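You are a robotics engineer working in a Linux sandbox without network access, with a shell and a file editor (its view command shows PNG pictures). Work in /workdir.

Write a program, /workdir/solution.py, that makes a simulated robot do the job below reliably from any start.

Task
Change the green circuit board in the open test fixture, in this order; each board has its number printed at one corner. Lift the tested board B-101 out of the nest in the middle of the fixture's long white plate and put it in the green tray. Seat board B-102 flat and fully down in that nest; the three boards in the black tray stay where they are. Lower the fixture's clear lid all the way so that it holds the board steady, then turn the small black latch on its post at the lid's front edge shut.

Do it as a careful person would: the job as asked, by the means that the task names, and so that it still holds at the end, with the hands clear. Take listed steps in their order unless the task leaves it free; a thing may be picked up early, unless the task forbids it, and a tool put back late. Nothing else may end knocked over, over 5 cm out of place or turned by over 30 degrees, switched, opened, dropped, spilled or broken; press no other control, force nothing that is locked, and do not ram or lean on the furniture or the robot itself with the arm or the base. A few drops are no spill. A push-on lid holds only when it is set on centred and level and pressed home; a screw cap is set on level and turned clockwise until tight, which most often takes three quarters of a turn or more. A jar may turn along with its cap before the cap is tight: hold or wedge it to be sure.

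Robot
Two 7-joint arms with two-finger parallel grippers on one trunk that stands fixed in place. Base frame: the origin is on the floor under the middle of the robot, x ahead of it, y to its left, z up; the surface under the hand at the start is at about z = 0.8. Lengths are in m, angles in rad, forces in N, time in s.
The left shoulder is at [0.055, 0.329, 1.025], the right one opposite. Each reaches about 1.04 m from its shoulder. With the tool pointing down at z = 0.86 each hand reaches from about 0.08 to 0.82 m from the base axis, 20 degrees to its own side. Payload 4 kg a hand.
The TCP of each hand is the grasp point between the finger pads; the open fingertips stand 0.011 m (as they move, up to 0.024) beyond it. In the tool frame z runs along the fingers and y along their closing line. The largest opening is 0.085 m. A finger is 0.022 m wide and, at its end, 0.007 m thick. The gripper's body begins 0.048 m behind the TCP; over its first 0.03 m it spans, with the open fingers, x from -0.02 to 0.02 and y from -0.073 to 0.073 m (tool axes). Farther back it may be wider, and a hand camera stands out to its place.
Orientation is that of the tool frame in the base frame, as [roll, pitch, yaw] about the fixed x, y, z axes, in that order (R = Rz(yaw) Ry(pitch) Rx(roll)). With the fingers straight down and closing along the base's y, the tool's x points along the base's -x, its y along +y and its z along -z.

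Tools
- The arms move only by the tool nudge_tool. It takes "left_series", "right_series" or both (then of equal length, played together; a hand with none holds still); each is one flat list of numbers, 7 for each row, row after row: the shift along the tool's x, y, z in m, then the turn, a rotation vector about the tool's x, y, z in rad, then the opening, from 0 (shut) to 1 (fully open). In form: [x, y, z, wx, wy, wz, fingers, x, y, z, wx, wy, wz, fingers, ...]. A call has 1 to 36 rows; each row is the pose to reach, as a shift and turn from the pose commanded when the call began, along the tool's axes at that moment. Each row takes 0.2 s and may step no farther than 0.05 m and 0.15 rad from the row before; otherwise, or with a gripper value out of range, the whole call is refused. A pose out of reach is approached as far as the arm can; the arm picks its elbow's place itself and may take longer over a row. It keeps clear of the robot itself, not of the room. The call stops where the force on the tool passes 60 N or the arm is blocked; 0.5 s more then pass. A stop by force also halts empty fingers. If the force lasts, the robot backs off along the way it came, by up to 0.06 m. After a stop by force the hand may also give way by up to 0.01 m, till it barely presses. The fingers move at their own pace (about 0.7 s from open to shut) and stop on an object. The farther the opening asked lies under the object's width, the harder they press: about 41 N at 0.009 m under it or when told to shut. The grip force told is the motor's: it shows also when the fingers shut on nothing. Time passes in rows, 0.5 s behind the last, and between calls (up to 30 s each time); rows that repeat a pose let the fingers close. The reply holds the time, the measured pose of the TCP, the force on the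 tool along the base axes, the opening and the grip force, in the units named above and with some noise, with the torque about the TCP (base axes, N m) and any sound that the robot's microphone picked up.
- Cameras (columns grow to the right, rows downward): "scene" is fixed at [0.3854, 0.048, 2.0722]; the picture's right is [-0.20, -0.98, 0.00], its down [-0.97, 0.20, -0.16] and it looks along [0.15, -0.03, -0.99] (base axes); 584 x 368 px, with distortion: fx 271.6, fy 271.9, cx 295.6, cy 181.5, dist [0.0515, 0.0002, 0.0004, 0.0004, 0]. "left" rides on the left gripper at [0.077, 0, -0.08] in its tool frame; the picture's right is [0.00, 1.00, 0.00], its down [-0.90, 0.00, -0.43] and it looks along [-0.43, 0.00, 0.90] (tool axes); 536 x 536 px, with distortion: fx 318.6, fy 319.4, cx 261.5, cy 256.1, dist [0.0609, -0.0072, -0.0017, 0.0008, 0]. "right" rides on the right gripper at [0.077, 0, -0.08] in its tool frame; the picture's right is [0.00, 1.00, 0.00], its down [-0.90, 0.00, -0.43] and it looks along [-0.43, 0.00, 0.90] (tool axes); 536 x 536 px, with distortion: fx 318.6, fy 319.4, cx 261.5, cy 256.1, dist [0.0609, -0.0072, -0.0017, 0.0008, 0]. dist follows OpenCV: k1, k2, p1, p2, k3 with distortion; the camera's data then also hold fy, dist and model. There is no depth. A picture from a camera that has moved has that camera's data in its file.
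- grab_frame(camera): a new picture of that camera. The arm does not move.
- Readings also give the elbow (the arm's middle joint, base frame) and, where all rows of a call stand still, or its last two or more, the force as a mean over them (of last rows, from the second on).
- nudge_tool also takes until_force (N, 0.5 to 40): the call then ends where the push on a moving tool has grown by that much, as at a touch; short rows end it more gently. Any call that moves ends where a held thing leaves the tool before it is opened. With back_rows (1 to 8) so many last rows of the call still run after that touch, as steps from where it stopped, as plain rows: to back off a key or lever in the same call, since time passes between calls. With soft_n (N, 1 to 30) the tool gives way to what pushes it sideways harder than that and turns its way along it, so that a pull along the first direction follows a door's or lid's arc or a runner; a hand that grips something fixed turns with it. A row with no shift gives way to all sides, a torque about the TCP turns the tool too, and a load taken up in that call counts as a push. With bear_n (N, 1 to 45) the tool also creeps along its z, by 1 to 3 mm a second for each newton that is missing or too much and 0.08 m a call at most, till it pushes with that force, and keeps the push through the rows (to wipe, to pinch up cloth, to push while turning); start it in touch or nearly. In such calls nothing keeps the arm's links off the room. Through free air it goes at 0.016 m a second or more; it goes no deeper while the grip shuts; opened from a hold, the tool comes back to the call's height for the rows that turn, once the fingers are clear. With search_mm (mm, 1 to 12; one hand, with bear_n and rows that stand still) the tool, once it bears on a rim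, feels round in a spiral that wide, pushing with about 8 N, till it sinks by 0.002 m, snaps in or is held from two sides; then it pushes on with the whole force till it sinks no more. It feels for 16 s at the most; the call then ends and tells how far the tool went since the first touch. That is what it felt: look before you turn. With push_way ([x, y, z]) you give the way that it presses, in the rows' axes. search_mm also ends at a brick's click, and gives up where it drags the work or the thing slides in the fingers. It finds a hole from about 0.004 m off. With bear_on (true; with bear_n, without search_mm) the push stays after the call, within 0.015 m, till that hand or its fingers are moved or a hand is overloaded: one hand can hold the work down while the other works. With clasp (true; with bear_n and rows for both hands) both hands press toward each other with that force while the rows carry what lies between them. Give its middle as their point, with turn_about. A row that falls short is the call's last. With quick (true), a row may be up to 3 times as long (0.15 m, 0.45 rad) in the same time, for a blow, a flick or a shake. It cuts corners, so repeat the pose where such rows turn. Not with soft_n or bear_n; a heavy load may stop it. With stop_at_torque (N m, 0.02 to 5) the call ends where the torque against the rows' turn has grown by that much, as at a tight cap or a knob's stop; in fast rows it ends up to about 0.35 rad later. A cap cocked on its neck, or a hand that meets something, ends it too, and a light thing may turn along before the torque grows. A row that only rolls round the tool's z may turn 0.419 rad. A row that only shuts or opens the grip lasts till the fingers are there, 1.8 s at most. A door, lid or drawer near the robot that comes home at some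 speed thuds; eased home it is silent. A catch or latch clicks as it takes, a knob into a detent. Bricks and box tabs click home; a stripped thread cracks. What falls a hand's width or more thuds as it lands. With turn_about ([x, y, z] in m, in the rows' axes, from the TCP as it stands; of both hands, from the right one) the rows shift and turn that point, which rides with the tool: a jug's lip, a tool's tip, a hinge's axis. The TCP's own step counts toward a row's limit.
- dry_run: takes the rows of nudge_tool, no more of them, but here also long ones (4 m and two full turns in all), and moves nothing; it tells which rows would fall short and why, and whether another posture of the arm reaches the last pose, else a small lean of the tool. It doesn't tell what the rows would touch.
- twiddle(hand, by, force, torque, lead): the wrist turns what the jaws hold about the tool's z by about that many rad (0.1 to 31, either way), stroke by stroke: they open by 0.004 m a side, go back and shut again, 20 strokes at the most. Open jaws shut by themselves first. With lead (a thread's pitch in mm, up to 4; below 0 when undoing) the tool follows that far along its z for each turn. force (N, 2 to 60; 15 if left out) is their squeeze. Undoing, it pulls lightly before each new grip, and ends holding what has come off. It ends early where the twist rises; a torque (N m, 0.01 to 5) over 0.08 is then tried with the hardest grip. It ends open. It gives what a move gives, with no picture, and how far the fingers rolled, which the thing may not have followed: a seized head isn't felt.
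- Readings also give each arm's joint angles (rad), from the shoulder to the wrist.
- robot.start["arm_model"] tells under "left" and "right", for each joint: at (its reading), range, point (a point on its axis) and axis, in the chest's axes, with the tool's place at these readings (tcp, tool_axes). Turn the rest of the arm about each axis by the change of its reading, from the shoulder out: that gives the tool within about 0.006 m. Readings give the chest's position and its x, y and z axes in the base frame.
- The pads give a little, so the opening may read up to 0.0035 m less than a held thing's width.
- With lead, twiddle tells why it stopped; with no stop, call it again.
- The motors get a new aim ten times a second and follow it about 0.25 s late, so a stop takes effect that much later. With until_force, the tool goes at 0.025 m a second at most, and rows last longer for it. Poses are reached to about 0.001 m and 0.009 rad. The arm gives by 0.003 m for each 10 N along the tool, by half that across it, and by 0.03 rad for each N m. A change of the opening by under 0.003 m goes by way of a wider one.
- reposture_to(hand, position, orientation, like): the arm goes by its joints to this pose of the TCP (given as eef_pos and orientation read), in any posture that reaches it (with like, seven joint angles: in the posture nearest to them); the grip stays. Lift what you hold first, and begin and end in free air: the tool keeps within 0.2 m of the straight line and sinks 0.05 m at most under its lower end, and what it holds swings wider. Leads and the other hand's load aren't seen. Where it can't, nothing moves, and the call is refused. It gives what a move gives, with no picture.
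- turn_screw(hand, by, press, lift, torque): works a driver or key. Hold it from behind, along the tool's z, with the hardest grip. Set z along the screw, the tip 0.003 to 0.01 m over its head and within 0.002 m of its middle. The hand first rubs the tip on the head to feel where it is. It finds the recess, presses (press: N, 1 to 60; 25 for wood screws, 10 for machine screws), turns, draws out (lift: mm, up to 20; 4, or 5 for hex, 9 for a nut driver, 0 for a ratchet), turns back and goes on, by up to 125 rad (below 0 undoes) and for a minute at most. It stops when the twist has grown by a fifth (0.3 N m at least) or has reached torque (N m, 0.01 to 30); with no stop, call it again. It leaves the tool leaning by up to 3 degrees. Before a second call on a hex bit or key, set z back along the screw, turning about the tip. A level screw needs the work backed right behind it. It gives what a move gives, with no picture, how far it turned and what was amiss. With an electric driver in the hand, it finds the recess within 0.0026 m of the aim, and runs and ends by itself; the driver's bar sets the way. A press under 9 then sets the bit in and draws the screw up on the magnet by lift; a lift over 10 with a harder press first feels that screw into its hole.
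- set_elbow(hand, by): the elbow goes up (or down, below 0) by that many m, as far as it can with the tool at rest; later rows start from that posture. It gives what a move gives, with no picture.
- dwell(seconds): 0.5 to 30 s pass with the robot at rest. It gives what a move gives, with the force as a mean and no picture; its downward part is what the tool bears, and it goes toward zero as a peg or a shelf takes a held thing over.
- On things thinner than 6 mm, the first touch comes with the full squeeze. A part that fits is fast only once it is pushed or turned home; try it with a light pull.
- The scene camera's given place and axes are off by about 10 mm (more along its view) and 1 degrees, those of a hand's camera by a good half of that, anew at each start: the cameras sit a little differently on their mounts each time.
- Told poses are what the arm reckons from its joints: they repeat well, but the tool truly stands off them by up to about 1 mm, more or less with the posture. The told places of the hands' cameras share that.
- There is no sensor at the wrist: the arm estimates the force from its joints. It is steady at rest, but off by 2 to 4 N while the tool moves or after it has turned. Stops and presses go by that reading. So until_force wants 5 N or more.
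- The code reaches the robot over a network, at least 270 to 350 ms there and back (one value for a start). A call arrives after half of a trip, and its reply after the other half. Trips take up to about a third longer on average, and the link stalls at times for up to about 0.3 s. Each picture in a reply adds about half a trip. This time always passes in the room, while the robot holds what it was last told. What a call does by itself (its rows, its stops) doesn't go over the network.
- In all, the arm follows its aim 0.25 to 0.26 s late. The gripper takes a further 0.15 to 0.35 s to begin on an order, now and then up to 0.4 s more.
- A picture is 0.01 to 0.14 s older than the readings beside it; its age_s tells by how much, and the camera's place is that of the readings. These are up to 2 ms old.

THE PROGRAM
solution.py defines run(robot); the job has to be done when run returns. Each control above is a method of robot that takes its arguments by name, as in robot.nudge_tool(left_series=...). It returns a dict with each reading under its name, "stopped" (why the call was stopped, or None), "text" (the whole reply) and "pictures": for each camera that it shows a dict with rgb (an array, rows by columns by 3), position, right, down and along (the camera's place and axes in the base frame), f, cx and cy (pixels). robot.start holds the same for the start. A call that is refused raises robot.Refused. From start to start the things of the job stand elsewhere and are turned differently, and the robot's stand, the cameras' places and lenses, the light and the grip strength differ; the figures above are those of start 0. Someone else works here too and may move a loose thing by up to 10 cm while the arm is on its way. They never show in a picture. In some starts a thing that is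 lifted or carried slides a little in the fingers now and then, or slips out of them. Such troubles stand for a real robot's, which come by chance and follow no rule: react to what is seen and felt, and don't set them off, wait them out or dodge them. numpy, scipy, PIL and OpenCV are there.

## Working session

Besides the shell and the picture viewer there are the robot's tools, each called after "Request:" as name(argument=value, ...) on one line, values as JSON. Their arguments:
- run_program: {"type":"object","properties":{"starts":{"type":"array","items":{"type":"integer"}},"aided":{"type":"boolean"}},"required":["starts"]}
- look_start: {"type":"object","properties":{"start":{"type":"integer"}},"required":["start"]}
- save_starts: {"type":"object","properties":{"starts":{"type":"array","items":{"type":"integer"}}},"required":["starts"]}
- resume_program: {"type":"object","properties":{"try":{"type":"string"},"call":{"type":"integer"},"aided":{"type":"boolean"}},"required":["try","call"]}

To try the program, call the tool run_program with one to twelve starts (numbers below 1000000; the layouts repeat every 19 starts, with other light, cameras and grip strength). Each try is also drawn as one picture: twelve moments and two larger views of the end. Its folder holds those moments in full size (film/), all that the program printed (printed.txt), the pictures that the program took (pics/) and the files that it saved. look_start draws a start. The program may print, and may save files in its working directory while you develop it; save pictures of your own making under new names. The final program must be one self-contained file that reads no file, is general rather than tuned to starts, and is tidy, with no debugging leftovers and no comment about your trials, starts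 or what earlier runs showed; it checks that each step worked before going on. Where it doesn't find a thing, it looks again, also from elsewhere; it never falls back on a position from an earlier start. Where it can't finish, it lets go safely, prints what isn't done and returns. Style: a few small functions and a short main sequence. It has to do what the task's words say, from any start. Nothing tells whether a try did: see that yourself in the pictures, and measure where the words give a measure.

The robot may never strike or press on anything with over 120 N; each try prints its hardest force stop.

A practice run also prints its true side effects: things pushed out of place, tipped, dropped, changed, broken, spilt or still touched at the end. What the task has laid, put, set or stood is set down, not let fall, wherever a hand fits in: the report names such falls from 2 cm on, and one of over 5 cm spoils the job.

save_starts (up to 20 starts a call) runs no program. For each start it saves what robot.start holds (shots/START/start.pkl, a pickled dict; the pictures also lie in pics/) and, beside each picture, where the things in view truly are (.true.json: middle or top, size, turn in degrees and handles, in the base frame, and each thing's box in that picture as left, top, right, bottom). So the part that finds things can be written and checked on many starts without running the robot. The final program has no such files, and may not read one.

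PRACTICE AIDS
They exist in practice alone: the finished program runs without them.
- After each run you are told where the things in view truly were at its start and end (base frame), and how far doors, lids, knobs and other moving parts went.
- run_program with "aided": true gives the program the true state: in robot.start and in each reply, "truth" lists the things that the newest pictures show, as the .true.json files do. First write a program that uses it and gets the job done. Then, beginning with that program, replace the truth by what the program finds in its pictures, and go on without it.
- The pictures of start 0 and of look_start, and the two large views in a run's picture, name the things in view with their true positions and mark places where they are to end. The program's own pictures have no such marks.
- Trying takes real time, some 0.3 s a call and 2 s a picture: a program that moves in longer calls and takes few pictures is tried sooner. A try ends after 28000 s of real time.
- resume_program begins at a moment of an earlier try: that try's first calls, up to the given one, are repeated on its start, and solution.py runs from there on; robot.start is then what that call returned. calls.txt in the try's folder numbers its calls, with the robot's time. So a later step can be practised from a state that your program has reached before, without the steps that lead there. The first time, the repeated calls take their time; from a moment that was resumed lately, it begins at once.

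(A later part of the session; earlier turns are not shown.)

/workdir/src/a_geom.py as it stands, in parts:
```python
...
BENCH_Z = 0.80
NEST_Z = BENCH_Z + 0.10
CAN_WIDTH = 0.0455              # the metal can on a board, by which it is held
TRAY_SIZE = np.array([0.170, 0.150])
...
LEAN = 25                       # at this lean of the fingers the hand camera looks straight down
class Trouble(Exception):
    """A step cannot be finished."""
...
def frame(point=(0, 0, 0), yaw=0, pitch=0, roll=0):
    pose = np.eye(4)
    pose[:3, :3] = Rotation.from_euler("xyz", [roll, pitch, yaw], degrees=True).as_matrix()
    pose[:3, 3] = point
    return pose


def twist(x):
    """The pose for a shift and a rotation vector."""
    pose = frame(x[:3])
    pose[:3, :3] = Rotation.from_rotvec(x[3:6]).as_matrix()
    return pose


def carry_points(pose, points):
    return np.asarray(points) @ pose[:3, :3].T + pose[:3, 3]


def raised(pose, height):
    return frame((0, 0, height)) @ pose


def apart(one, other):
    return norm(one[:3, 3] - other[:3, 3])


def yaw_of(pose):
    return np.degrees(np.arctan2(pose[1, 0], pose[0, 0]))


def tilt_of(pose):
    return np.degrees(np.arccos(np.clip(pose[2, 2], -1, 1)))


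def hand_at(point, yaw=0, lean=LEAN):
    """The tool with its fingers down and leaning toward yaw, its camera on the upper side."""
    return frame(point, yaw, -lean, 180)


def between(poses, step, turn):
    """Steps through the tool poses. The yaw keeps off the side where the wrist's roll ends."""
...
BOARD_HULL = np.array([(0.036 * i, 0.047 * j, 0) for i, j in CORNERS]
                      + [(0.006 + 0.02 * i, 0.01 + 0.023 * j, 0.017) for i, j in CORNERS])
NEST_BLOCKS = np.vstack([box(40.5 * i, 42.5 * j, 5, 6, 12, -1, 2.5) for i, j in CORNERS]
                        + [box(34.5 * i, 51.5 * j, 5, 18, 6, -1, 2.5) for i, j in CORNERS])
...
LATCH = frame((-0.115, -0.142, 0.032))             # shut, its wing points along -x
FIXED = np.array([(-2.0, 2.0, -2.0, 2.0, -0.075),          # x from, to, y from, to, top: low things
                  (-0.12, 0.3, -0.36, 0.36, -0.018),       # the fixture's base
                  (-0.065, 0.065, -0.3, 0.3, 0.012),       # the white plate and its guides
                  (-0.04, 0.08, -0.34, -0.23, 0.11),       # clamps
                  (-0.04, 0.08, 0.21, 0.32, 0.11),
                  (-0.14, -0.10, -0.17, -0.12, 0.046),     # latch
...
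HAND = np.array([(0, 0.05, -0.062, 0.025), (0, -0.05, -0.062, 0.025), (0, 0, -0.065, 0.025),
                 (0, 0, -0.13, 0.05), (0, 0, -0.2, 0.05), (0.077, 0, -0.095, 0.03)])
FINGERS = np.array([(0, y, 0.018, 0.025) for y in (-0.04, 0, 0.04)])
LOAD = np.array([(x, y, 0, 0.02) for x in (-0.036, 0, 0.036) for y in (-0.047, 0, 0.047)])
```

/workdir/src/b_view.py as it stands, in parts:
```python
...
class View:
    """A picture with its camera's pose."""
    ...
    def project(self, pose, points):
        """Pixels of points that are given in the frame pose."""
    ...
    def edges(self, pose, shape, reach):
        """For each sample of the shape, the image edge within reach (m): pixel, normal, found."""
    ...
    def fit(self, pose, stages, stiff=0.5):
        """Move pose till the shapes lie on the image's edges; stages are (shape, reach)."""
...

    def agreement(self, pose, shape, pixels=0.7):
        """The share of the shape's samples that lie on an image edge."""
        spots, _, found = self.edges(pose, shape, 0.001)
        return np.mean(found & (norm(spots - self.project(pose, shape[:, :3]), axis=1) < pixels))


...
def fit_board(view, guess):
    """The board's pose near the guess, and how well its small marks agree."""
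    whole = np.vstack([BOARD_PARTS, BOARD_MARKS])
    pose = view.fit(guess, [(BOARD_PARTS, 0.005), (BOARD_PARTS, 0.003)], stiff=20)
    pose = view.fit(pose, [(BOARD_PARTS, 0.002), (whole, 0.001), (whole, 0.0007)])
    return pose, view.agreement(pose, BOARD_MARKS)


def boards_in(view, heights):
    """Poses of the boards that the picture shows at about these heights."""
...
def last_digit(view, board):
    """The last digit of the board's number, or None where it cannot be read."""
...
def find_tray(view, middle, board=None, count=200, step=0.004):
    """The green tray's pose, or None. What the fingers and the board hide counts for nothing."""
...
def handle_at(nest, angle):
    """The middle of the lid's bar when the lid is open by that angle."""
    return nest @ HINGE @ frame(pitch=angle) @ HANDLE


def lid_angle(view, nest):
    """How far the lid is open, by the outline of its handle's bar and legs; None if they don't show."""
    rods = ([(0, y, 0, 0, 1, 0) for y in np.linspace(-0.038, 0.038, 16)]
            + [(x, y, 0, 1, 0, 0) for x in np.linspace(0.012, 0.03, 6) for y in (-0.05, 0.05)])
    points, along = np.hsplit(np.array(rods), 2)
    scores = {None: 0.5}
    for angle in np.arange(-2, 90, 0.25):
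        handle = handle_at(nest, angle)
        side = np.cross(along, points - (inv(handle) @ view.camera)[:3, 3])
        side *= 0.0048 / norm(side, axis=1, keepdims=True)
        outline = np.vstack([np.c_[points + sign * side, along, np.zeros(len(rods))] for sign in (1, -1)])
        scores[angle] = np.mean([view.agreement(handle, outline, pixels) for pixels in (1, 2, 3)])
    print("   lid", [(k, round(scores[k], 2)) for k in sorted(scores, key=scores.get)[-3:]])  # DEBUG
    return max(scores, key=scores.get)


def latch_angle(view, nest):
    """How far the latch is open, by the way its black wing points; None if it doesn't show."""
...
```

View /tmp/m.png

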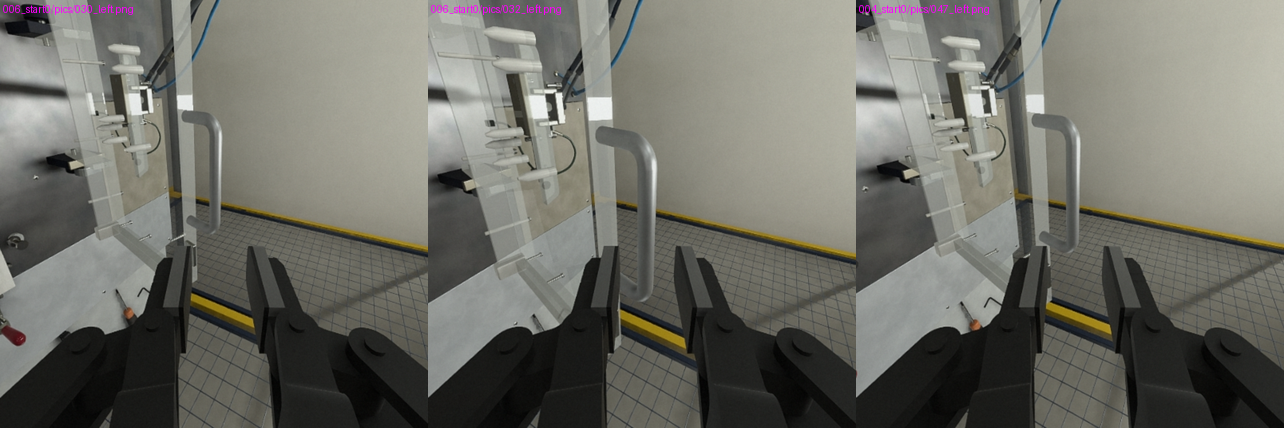

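```bash
cd /workdir; python - <<'E'
s=open('/workdir/src/b_view.py').read()
s=s.replace('''    def agreement(self, pose, shape, pixels=0.7):
        """The share of the shape's samples that lie on an image edge."""
        spots, _, found = self.edges(pose, shape, 0.001)
        return np.mean(found & (norm(spots - self.project(pose, shape[:, :3]), axis=1) < pixels))
''','''    def agreement(self, pose, shape, within=(0.7,)):
        """The share of the shape's samples that lie within so many pixels of an image edge."""
        spots, _, found = self.edges(pose, shape, 0.001)
        off = norm(spots - self.project(pose, shape[:, :3]), axis=1)
        return np.mean([found & (off < pixels) for pixels in within])
''')
s=s.replace('''def lid_angle(view, nest):
    """How far the lid is open, by the outline of its handle's bar and legs; None if they don't show."""''','''def lid_angle(view, nest, about):
    """How far the lid is open, by the outline of its handle; None if it isn't near about."""''')
s=s.replace("scores = {None: 0.5}\n    for angle in np.arange(-2, 90, 0.25):","scores = {None: 0.55}\n    for angle in np.arange(max(-2, about - 15), about + 15, 0.25):")
s=s.replace("np.mean([view.agreement(handle, outline, pixels) for pixels in (1, 2, 3)])","view.agreement(handle, outline, (1, 2, 3))")
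open('/workdir/src/b_view.py','w').write(s)
E
cat > src/c_arm.py <<'E'


# ------------------------------------------------------------------ moving

class Arm:
    """One arm with its gripper and camera."""

    def __init__(self, robot, side):
        self.robot, self.side = robot, side
        self.mount = np.eye(4)      # the camera's true pose in the frame of its told one
        self.opening = 0.085
        self.held = None            # pose of the board in the tool's frame
        self.read(robot.start)
        self.lens = inv(self.pose) @ View(robot.grab_frame(camera=side)["pictures"][side]).told

    def read(self, reply):
        roll, pitch, yaw = np.degrees(reply[self.side + "_orientation"])
        self.pose = frame(reply[self.side + "_eef_pos"], yaw, pitch, roll)
        self.gap = reply[self.side + "_finger_gap"]
        if self.held is not None and self.gap < 0.02:
            print("SLIPPED at", (self.pose @ self.held)[:3, 3])  # DEBUG
            self.held = None
            raise Slipped

    def look(self):
        return View(self.robot.grab_frame(camera=self.side)["pictures"][self.side], self.mount)

    def series(self, poses):
        rows = [inv(self.pose) @ pose for pose in poses]
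        return {self.side + "_series": [float(value) for row in rows for value in (
            *row[:3, 3], *Rotation.from_matrix(row[:3, :3]).as_rotvec(), self.opening / 0.085)]}

    def move(self, *goals, step=0.04, turn=7.0, **options):
        """Go through the goals; False if the move was stopped."""
        poses = between([self.pose, *goals], step, turn)
        while poses:
            count = 20 if abs(np.trace(inv(self.pose) @ poses[:36][-1]) - 4) > 3 or len(poses) > 36 else 36
            reply = self.robot.nudge_tool(**self.series(poses[:count]), **options)
            print(self.side[0], reply["clock"], len(poses[:count]), poses[:count][-1][:3, 3], "miss", np.round(1000 * (reply[self.side + "_eef_pos"] - poses[:count][-1][:3, 3]), 1), "yaw", round(yaw_of(poses[:count][-1])), "F", reply[self.side + "_contact_force"], reply[self.side + "_finger_gap"], np.round(reply[self.side + "_joint angles"], 1), (reply["stopped"] or "")[:70], *reply["text"].split("chest axes")[1].split("\n")[1:])  # DEBUG
            self.read(reply)
            if reply["stopped"]:
                return False
            poses = poses[count:]
        return True

    def reaches(self, *goals):
        reply = self.robot.dry_run(**self.series(between([self.pose, *goals], 1, 60)))
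        if "every row is in reach" not in reply["text"]: print("   dry", goals[-1][:3, 3], round(yaw_of(goals[-1])), reply["text"][:200])  # DEBUG
        return "every row is in reach" in reply["text"]

    def settle(self, goal):
        """Go to the goal and correct what the arm misses it by."""
        for _ in range(3):
            self.move(goal, step=0.015)
            if apart(goal, self.pose) < 0.0006:
                break

    def grip(self, opening):
        self.opening = opening
        self.move(self.pose)

    def release(self):
        self.held = None
        self.grip(0.062)
        self.move(raised(self.pose, 0.04), step=0.015)

    def go_home(self):
        """Come to the waiting place with the elbow up and every joint well inside its range."""
        self.move(raised(self.pose, max(0, BENCH_Z + 0.3 - self.pose[2, 3])))
        point, swing = ((0.45, 0.2, 1.12), 0.3) if self.side == "left" else ((0.54, -0.36, 1.16), 0.0)
        self.read(self.robot.reposture_to(
            hand=self.side, position=list(point), orientation=[np.pi, -np.radians(LEAN), 0.0],
            like=[swing, 0.1, 0.0, 1.6, 0.0, 1.0, -swing]))
        print(self.side, "home", self.pose[:3, 3])  # DEBUG

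    def eye_on(self, point, distance, yaw=0, lean=LEAN):
        """The tool pose that puts the point in the middle of the picture, that far from the camera."""
        hand = hand_at((0, 0, 0), yaw, lean)
        return frame(point - carry_points(hand @ self.lens, (0, 0, distance))) @ hand


def headroom(nest, pose, spheres):
    """How far the spheres, given in the frame pose, lie above the fixed things under them."""
    x, y, z = carry_points(inv(nest) @ pose, spheres[:, :3]).T[..., None]
    radius = spheres[:, 3:]
    near, far, right, left, top = FIXED.T
    over = (x + radius > near) & (x - radius < far) & (y + radius > right) & (y - radius < left)
    return np.where(over, z - radius - top, np.inf).min()


def travel(arm, nest, goal, below=0.0):
    """Go to the goal over the fixed things; False unless it and the place so far below can be reached."""
    if headroom(nest, raised(goal, -below), HAND) < 0:
        return False
    load = FINGERS if arm.held is None else np.c_[carry_points(arm.held, LOAD[:, :3]), LOAD[:, 3]]
    line = [arm.pose] + between([arm.pose, goal], 0.03, 6.5)
    lifts = ndimage.maximum_filter1d([-headroom(nest, pose, np.vstack([HAND, load])) for pose in line], 3)
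    for least in (0, BENCH_Z + 0.25):
        way = [raised(pose, max(0, lift, least - pose[2, 3])) for pose, lift in zip(line, lifts)]
        if arm.reaches(*way[::len(way) // 12 + 1], way[-1], raised(goal, -below)):
            return arm.move(*way, goal) and apart(arm.pose, goal) < 0.01
    return False


def hover(arm, nest, point, distance, yaw):
    """Bring the camera over the point, with the hand turned to yaw where it can be."""
    return any(travel(arm, nest, arm.eye_on(point, distance, yaw + turn, lean))
               for turn in (0, 180, 90, -90, 45, -45) for lean in (LEAN, 38))
E
cat > src/d_task.py <<'E'


# ------------------------------------------------------------------ finding

def calibrate(arm, board):
    """Fit the camera's place on the hand so that views of the board from several sides agree."""
    sightings = []
    for yaw, lean, distance in ((0, 25, 0.2), (-45, 28, 0.18), (0, 50, 0.17), (25, 32, 0.18), (0, 25, 0.16)):
        arm.move(arm.eye_on(carry_points(board, (0.015, 0, 0)), distance, yaw, lean))
        view = arm.look()
        pose, agreement = fit_board(view, board)
        print("   sighting", pose[:3, 3], round(agreement, 2))  # DEBUG
        if agreement > 0.6:
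            sightings.append((view.told, inv(view.camera) @ pose))
            board = pose
    if len(sightings) < 4:
        return None

    def misses(x):
        corners = carry_points(frame(x[6:9], x[9]), BOARD_HULL)
        off = [carry_points(told @ twist(x) @ seen, BOARD_HULL) - corners for told, seen in sightings]
        return np.r_[1000 * np.ravel(off), 30 * x[:3], 15 * x[3:6]]

    x = optimize.least_squares(misses, np.r_[np.zeros(6), board[:3, 3], yaw_of(board)], x_scale="jac").x
    print("   mount", 1000 * x[:6], "board", 1000 * x[6:9], x[9], "rms", misses(x).std())  # DEBUG
    arm.mount = twist(x)
    return frame(x[6:9], x[9])


def find_nest(arm):
    """The nest's pose, from the board in it and the blocks round that."""
    for x, y in ((0.58, 0.13), (0.56, 0.28), (0.56, -0.02), (0.64, 0.15)):
        arm.move(hand_at((x, y, NEST_Z + 0.22)))
        for board in boards_in(arm.look(), [NEST_Z]):
            board = calibrate(arm, board) if abs(board[2, 3] - NEST_Z) < 0.03 else None
            if board is not None:
                view = arm.look()
                seen = fit_board(view, board)[0]
                blocks = view.fit(seen, [(NEST_BLOCKS, 0.002), (NEST_BLOCKS, 0.001)], stiff=200)
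                off = inv(seen) @ blocks
                print("   blocks", 1000 * off[:3, 3], yaw_of(off), view.agreement(blocks, NEST_BLOCKS))  # DEBUG
                if view.agreement(blocks, NEST_BLOCKS) > 0.4:
                    return board @ frame((*off[:2, 3], 0), yaw_of(off))
    raise Trouble("the nest was not found")


def inspect(arm, nest, board, digit):
    """The board's pose from close by, or None if it isn't there or its number ends otherwise."""
    for over in ((0.035, -0.015, 0), (0.06, -0.045, 0), (0.06, 0.015, 0)):
        if not hover(arm, nest, carry_points(board, over), 0.19, yaw_of(board)):
            return None
        view = arm.look()
        board, agreement = fit_board(view, board)
        print("   inspect", board[:3, 3], round(yaw_of(board), 1), round(tilt_of(board), 1), round(agreement, 2))  # DEBUG
        if agreement < 0.55:
            return None
        read = last_digit(view, board)
        if read is not None:
            return board if read == digit else None
    return None


def find_board(arm, nest, digit, expected):
    """Look for the board where it is expected, then round the hand, then all over the work area."""
    board = None if expected is None else inspect(arm, nest, expected, digit)
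    if board is not None:
        return board
    area = [(-0.45, 0), (-0.25, -0.05), (-0.05, 0), (-0.45, -0.28), (-0.25, -0.28), (-0.45, 0.15)]
    spots = [nest[:2, 3] + offset for offset in area]
    for spot in ([arm.pose[:2, 3]] if expected is not None else []) + 2 * spots:
        if hover(arm, nest, np.r_[spot, BENCH_Z], 0.34, 0):
            others = []
            for guess in boards_in(arm.look(), BENCH_Z + np.array([0.003, 0.1, 0.08, 0.025])):
                if all(apart(guess, other) > 0.03 for other in others):
                    others.append(guess)
                    board = inspect(arm, nest, guess, digit)
                    if board is not None:
                        return board
    raise Trouble(f"board B-10{digit} was not found")


def locate_tray(arm, nest):
    """The green tray's rough pose, from the scene camera or else from the hand's."""
    middle = np.array([0.3, nest[1, 3] - 0.25, BENCH_Z])
    tray = find_tray(View(arm.robot.grab_frame(camera="scene")["pictures"]["scene"]), middle)
    for aside in (0, -0.15, 0.15, 0.3):
        if tray is None and hover(arm, nest, middle + (0, aside, 0), 0.36, -45):
            tray = find_tray(arm.look(), middle, None if arm.held is None else arm.pose @ arm.held)
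    if tray is None:
        raise Trouble("the green tray was not found")
    return tray


# ------------------------------------------------------------------ handling a board

def grasp(turn, lean):
    """The tool in the board's frame when it grips the can with the fingertips just over the board."""
    tips = hand_at((0.003, 0, 0.005 + 0.011 * np.sin(np.radians(lean))), 0, lean)
    return frame((0.006, 0.010, 0), turn) @ tips @ frame((0, 0, -0.022))


def check_hold(arm):
    """Measure anew how the board sits in the fingers; returns the view."""
    view = arm.look()
    slides = [frame((x, 0, z), pitch=pitch)
              for pitch in (0, 12, -12) for x, z in ((0, 0), (0, 0.006), (0.007, 0), (-0.007, 0))]
    for slide in slides:
        board, agreement = fit_board(view, arm.pose @ slide @ arm.held)
        if agreement > 0.55:
            d = inv(arm.pose @ arm.held) @ board; print("   held moved", 1000 * d[:3, 3], round(yaw_of(d), 1), round(tilt_of(d), 1), round(agreement, 2), "at", board[:3, 3], round(yaw_of(board), 1), round(tilt_of(board), 1))  # DEBUG
            arm.held = inv(arm.pose) @ board
            break
    else: print("   held NOT seen")  # DEBUG
    return view


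def pick_up(arm, nest, board):
    """Grip the board by its can and lift it; False if it has moved or the grip missed."""
    arm.opening = 0.062
    for hold in (grasp(turn, lean) for turn in (0, 180) for lean in (LEAN, 36, 10)):
        if travel(arm, nest, raised(board @ hold, 0.035), below=0.035):
            break
    else:
        raise Trouble("a board lies where it cannot be gripped")
    seen, agreement = fit_board(arm.look(), board)
    print("   before grip", seen[:3, 3], round(yaw_of(seen), 1), round(tilt_of(seen), 1), round(agreement, 2))  # DEBUG
    if agreement < 0.5 or apart(seen, board) > 0.01:
        return False
    arm.settle(raised(seen @ hold, 0.02))
    if arm.move(seen @ hold, step=0.005, until_force=10):
        arm.grip(0)
    if abs(arm.gap - CAN_WIDTH) > 0.004:
        arm.release()
        return False
    arm.held = inv(arm.pose) @ seen
    arm.move(raised(arm.pose, 0.025), step=0.008)
    check_hold(arm)
    return True


def carry(arm, nest, places, height):
    """Bring the held board over the first of the places that can be reached; returns that one."""
    for place in places:
        if travel(arm, nest, raised(place, height) @ inv(arm.held), below=height):
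            return place
    return None


def set_down(arm, place):
    """Lower the held board onto the place and let go; False if it doesn't come to rest there."""
    for _ in range(2):
        check_hold(arm)
        arm.settle(raised(place, 0.01) @ inv(arm.held))
    arm.move(raised(place, -0.003) @ inv(arm.held), step=0.002, until_force=7)
    check_hold(arm)
    if carry_points(inv(place) @ arm.pose @ arm.held, BOARD_HULL[:4])[:, 2].max() > 0.003:
        arm.move(raised(arm.pose, 0.015), step=0.008)
        return False
    arm.release()
    return True


def put_in_tray(arm, nest):
    """Carry the held board to the tray, following it if it is moved; returns where it was put."""
    tray, height = locate_tray(arm, nest), 0.06
    for _ in range(8):
        places = [tray @ frame(yaw=turn) for turn in (0, 90, 180, 270)]
        place = carry(arm, nest, sorted(places, key=lambda pose: abs(yaw_of(pose) + 30)), height)
        if place is None:
            raise Trouble("the green tray is out of reach")
        seen = find_tray(check_hold(arm), tray[:3, 3], arm.pose @ arm.held)
        if seen is None:
            tray, height = locate_tray(arm, nest), 0.1
        elif apart(seen, tray) < 0.008 and set_down(arm, place):
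            return place
        else:
            tray, height = seen, 0.06
    raise Trouble("the board does not go into the green tray")


def lies_in_tray(arm, nest, board):
    if board[2, 3] > BENCH_Z + 0.008 or tilt_of(board) > 4 or not hover(arm, nest, board[:3, 3], 0.26, yaw_of(board)):
        return False
    tray = find_tray(arm.look(), board[:3, 3], board)
    return tray is not None and np.all(
        abs(carry_points(inv(tray) @ board, BOARD_HULL)[:, :2]) < TRAY_SIZE / 2)


def put_in_nest(arm, nest):
    """Seat the held board, or lay it down for a new grip if this one doesn't reach; returns where it was put."""
    if carry(arm, nest, [nest], 0.025) is not None:
        for _ in range(4):
            if set_down(arm, nest):
                return nest
    return lay_aside(arm, nest)


def lay_aside(arm, nest):
    """Lay the held board on the free bench before the fixture, turned so that it is easy to grip."""
    tray = locate_tray(arm, nest)
    places = [frame((nest[0, 3] - 0.39, nest[1, 3] + y, nest[2, 3] - NEST_Z + BENCH_Z), yaw)
              for y in (0, 0.06, -0.06, 0.12) for yaw in (70, 100, 40)]
    place = carry(arm, nest, [pose for pose in places if apart(pose, tray) > 0.18], 0.03)
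    if place is None or not any(set_down(arm, place) for _ in range(3)):
        raise Trouble("the board cannot be laid down for a new grip")
    return place


def lies_in_nest(arm, nest, board):
    corners = BOARD_HULL[:4]
    off = carry_points(inv(nest) @ board, corners) - corners
    print("   off nest", 1000 * off.ravel())  # DEBUG
    return abs(off[:, :2]).max() < 0.003 and abs(off[:, 2]).max() < 0.0025


def transfer(arm, nest, digit, expected, put, arrived):
    """Fetch and put the board whose number ends in digit till it is seen to have arrived."""
    for _ in range(10):
        arm.opening = 0.085
        board = expected = find_board(arm, nest, digit, expected)
        if arrived(arm, nest, board):
            return
        try:
            if pick_up(arm, nest, board):
                expected = put(arm, nest)
        except Slipped:
            expected = frame((*arm.pose[:2, 3], BENCH_Z))
    raise Trouble(f"board B-10{digit} did not get to its place")


# ------------------------------------------------------------------ lid and latch

def on_handle(nest, angle, back=0.008):
    """The tool with its fingers above and below the lid's bar, or so far back from there."""
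    return hand_at(handle_at(nest, angle)[:3, 3], yaw_of(nest), 62) @ frame((0, 0, -back), -90)


def front_view(arm, nest):
    arm.opening = 0.085
    hover(arm, nest, carry_points(nest, (-0.10, -0.09, 0.03)), 0.2, 0)
    return arm.look()


def lower_lid(arm, nest):
    """Lead the lid down by its handle, and see that it lies shut."""
    for about in (70, 70, 85, 55, 40, 25, 10):
        arm.opening = 0.026
        arm.move(hand_at(carry_points(nest, (-0.15, -0.05, 0.2))), on_handle(nest, about, 0.13))
        angle = lid_angle(arm.look(), nest, about)
        if angle is not None:
            arm.move(on_handle(nest, angle, 0.05))
            arm.move(on_handle(nest, angle), until_force=10)
            arm.grip(0.007)
            if 0.008 < arm.gap < 0.013:
                arm.move(*[on_handle(nest, a) for a in np.linspace(angle, 4, 24)[1:]])
                arm.move(on_handle(nest, -0.6), step=0.002, until_force=12)
            arm.grip(0.026)
            back = arm.pose @ frame((0, 0, -0.055))
            arm.move(back, raised(back, 0.1))
        angle = lid_angle(front_view(arm, nest), nest, 0)
        if angle is not None and angle < 1.5:
            return
    raise Trouble("the lid does not lie shut")


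def on_latch(nest, angle):
    """The tool with its fingertips on both sides of the latch's wing."""
    return nest @ LATCH @ frame(yaw=angle) @ hand_at((-0.0085, 0, 0.0047)) @ frame((0, 0, -0.024))


def shut_latch(arm, watcher, nest):
    """Turn the latch by its wing till the other hand's camera sees it shut."""
    for _ in range(4):
        angle = latch_angle(front_view(watcher, nest), nest)
        watcher.go_home()
        if angle is not None and angle < 5:
            return
        if angle is not None:
            angle = min(angle, 90)
            arm.opening = 0.016
            above = raised(on_latch(nest, angle), 0.02)
            arm.move(raised(above, 0.1), above)
            arm.settle(above)
            if arm.move(on_latch(nest, angle), step=0.003, until_force=8):
                arm.grip(0.002)
                arm.move(*[on_latch(nest, a) for a in np.linspace(angle, -2, 24)[1:]])
                arm.grip(0.016)
            arm.move(raised(arm.pose, 0.04), step=0.01)
            arm.go_home()
    raise Trouble("the latch is not seen shut")


def let_go(arm):
    """Set down what the hand holds where it is, and rise from there."""
    if arm.held is not None:
        arm.held = None
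        arm.move(raised(arm.pose, BENCH_Z + 0.02 - arm.pose[2, 3]), until_force=7)
        arm.release()
    arm.move(raised(arm.pose, max(0, BENCH_Z + 0.3 - arm.pose[2, 3])))


def run(robot):
    np.set_printoptions(precision=4, suppress=True, linewidth=250, legacy="1.25")  # DEBUG
    left, right = Arm(robot, "left"), Arm(robot, "right")
    to_do = ["put B-101 in the green tray", "seat B-102 in the nest", "lower the lid", "shut the latch"]
    try:
        right.go_home()
        left.go_home()
        nest = find_nest(left)
        transfer(left, nest, 1, nest, put_in_tray, lies_in_tray)
        print("STEP", to_do[0])  # DEBUG
        to_do.pop(0)
        transfer(left, nest, 2, None, put_in_nest, lies_in_nest)
        print("STEP", to_do[0])  # DEBUG
        to_do.pop(0)
        lower_lid(left, nest)
        print("STEP", to_do[0])  # DEBUG
        to_do.pop(0)
        shut_latch(right, left, nest)
        print("Done.")
    except (Trouble, robot.Refused) as trouble:
        print(f"Stopped: {trouble}. Not done: {', '.join(to_do)}.")
        let_go(left)
        let_go(right)
E
cat > build.sh <<'E'
#!/bin/bash
cd /workdir
cat src/a_geom.py src/b_view.py > dev.py
if [ "$1" = final ]; then cat src/a_geom.py src/b_view.py src/c_arm.py src/d_task.py | grep -v '# DEBUG$' > solution.py
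else cat src/a_geom.py src/b_view.py src/c_arm.py src/d_task.py > solution.py; fi
python -c "import ast;ast.parse(open('solution.py').read())"; wc -l solution.py
E
chmod +x build.sh; ./build.sh
```

```text
773 solution.py
```

Request:
run_program(starts=[0])

```text
start 0: the program ran to its end; ended at 198 s after 128 calls; force stops 0; side effects: none; picture: runs/007_start0/film.png
truly, at the start (base frame, m): circuit board middle [0.742, 0.127, 0.909], turned 90.0 degrees; green tray top [0.256, -0.127, 0.803], turned 76.0 degrees; circuit board middle [0.322, 0.111, 0.809], turned 130.0 degrees; board nest top [0.742, 0.127, 0.9], turned 90.0 degrees; acrylic fixture lid middle [0.889, 0.119, 1.099], turned to 72.0 degrees (shut 0.0, open 72.0); lid latch middle [0.627, -0.016, 0.936], turned to 90.0 degrees (shut 0.0, open 90.0); module cover middle [0.548, 0.299, 0.979], turned 90.0 degrees; electronics module middle [0.54, 0.299, 0.971], turned 90.0 degrees; circuit board middle [0.474, -0.435, 0.813], turned 87.0 degrees; module cover middle [0.52, 0.435, 0.818], turned 93.0 degrees; grey case cover middle [0.5, -0.235, 0.806], turned 94.0 degrees; programming plug middle [0.45, 0.545, 0.847], turned 90.0 degrees; electronics module middle [0.512, 0.435, 0.81], turned 93.0 degrees; circuit board middle [0.567, -0.435, 0.813], turned 93.0 degrees; board tray middle [0.52, -0.495, 0.811], turned 90.0 degrees; programming lead middle [0.572, 0.473, 0.813]
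truly, at the end (base frame, m): circuit board middle [0.255, -0.128, 0.813], turned 78.0 degrees; green tray top [0.256, -0.127, 0.803], turned 76.0 degrees; circuit board middle [0.742, 0.126, 0.909], turned 90.0 degrees; board nest top [0.742, 0.127, 0.9], turned 90.0 degrees; acrylic fixture lid middle [0.751, 0.119, 0.931], turned to -0.0 degrees (shut 0.0, open 72.0); lid latch middle [0.627, -0.015, 0.936], turned to -0.0 degrees (shut 0.0, open 90.0); module cover middle [0.548, 0.299, 0.979], turned 90.0 degrees; electronics module middle [0.54, 0.299, 0.971], turned 90.0 degrees; module cover middle [0.505, 0.085, 0.818], turned 86.0 degrees; electronics module middle [0.497, 0.086, 0.81], turned 86.0 degrees; tray-side clamp lever middle [0.76, -0.165, 0.955], turned to -0.0 degrees (shut 0.0, open 58.0); circuit board middle [0.567, -0.435, 0.813], turned 93.0 degrees; circuit board middle [0.474, -0.435, 0.813], turned 87.0 degrees; sprung pressure fingers middle [0.741, 0.117, 0.919], slid to 0.0014 (shut 0.0, open 0.003); white nest plate middle [0.742, 0.113, 0.9], turned 90.0 degrees; grey case cover middle [0.5, -0.235, 0.806], turned 94.0 degrees
truly, parts that move: acrylic fixture lid turns from 0 (shut) to 72 (open) degrees: 72 at the start, -0 to 72 on the way, -0 at the end; lid latch turns from 0 (shut) to 90 (open) degrees: 90 at the start, -0 to 90 on the way, -0 at the end; tray-side clamp lever turns from 0 (shut) to 58 (open) degrees: -0 at the start, -0 to -0 on the way, -0 at the end; console-side clamp lever turns from 0 (shut) to 58 (open) degrees: -0 at the start, -0 to -0 on the way, -0 at the end; sprung pressure fingers slides from 0 (shut) to 3 (open) mm: -0 at the start, -0 to 1.4 on the way, 1.4 at the end; console-side clamp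 arm turns from 0 (shut) to 90 (open) degrees: 0 at the start, 0 to 0 on the way, 0 at the end; air cylinder barrel turns from 0 (shut) to -40 (open) degrees: -34.5 at the start, -34.5 to -0 on the way, 0 at the end; tray-side clamp arm turns from 0 (shut) to 90 (open) degrees: 0 at the start, 0 to 0 on the way, 0 at the end
0.6, 4.7, -2.8] 0.0096 [ 1.5  0.9  1.1  2.1 -0.  -0.2 -2.5] 
l 147.2 12 [0.6132 0.0694 0.9339] miss [0.  0.5 3.1] yaw 90 F [-0.4, 3.7, 0.8] 0.01 [ 1.5  0.9  1.1  2.1 -0.  -0.3 -2.5] 
l 150.2 1 [0.6132 0.0699 0.937 ] miss [0.3 0.9 0.1] yaw 91 F [0.5, -1.3, 0.2] 0.0263 [ 1.5  0.9  1.1  2.1 -0.  -0.3 -2.5] 
l 152.6 5 [0.565  0.0707 1.0631] miss [-0.6 -1.6 -0.9] yaw 90 F [0.1, -0.5, 0.1] 0.0263 [ 1.8  0.6  1.4  2.1  0.   0.  -2.3] 
l 160.7 30 [0.6087 0.0367 1.0264] miss [ 0.3 -1.4  0.4] yaw 0 F [0.0, 2.3, -0.1] 0.0851 [ 0.7  0.5  0.1  1.3  0.3  0.9 -0.7] 
   lid [(0.5, 0.64), (1.0, 0.65), (0.75, 0.67)]
STEP lower the lid
l 163.2 3 [0.6087 0.0367 1.0264] miss [-0.1  0.5 -0.1] yaw 0 F [0.2, 1.1, 0.0] 0.0851 [ 0.7  0.5  0.1  1.3  0.2  0.9 -0.7] 
   latch [(92, 1.77), (88, 1.79), (90, 1.88)]
l 164.8 2 [0.6086 0.0372 1.1   ] miss [ 0.   0.2 -0.5] yaw 0 F [0.3, 1.0, 0.1] 0.0851 [ 0.6  0.5  0.1  1.1  0.2  1.2 -0.6] 
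left home [0.4498 0.2002 1.1203]
r 171.4 16 [ 0.6285 -0.0342  0.9799] miss [ 2.5 -0.2  0.6] yaw 90 F [1.9, -0.2, 1.4] 0.0163 [ 0.2  0.8 -0.2  1.  -0.3  1.2  1.3] 
r 172.4 1 [ 0.6285 -0.0342  0.9799] miss [-0.5 -1.3 -0.4] yaw 90 F [2.3, 0.7, 1.1] 0.0163 [ 0.2  0.8 -0.2  1.  -0.2  1.2  1.3] 
r 173.4 1 [ 0.6285 -0.0342  0.9799] miss [ 0.3 -0.2 -0.1] yaw 90 F [3.2, 0.4, 0.8] 0.0163 [ 0.2  0.8 -0.3  1.  -0.3  1.2  1.3] 
r 175.6 7 [ 0.6285 -0.0342  0.9599] miss [ 0.2  0.5 -0.3] yaw 90 F [-1.3, -0.2, 3.2] 0.0163 [ 0.2  0.8 -0.3  1.1 -0.3  1.2  1.3] 
r 176.8 1 [ 0.6287 -0.0337  0.9596] miss [-1.1  0.   0.2] yaw 90 F [-3.4, -0.8, 2.1] 0.0056 [ 0.2  0.8 -0.3  1.1 -0.3  1.2  1.3] 
r 182.2 23 [ 0.6097 -0.015   0.9599] miss [-0.  -0.7  0.2] yaw -2 F [-2.7, -4.9, 0.3] 0.0056 [ 1.   0.6  0.6  1.4 -0.1  0.8 -0.5]  heard: click
r 183.4 1 [ 0.6097 -0.0157  0.9601] miss [0.6 0.7 0.4] yaw 0 F [-0.4, -1.2, 0.5] 0.0159 [ 1.   0.6  0.6  1.4 -0.1  0.8 -0.5] 
r 185.0 4 [ 0.6103 -0.015   1.0005] miss [ 0.  -0.3  0.1] yaw -1 F [-1.5, 0.9, -0.2] 0.0159 [ 1.   0.6  0.6  1.3 -0.1  0.9 -0.5] 
r 186.4 3 [ 0.6103 -0.0153  1.1   ] miss [ 0.4  0.4 -1.1] yaw -2 F [-0.4, 1.9, 0.9] 0.0159 [ 1.   0.6  0.6  1.1 -0.1  1.2 -0.5] 
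right home [ 0.5396 -0.36    1.1604]
l 193.3 11 [0.6087 0.0367 1.0264] miss [-0.3 -0.5 -1.8] yaw 0 F [1.0, 1.2, 0.5] 0.0851 [ 0.5  0.5 -0.2  1.3  0.4  1.  -0.8] 
   latch [(-8, 2.61), (-12, 2.66), (-10, 2.69)]
l 195.1 2 [0.6084 0.0362 1.1   ] miss [-0.3  0.7  0.4] yaw 0 F [0.5, 0.7, 0.1] 0.0851 [ 0.5  0.5 -0.2  1.1  0.4  1.2 -0.7] 
left home [0.45   0.2005 1.1198]
Done.
```

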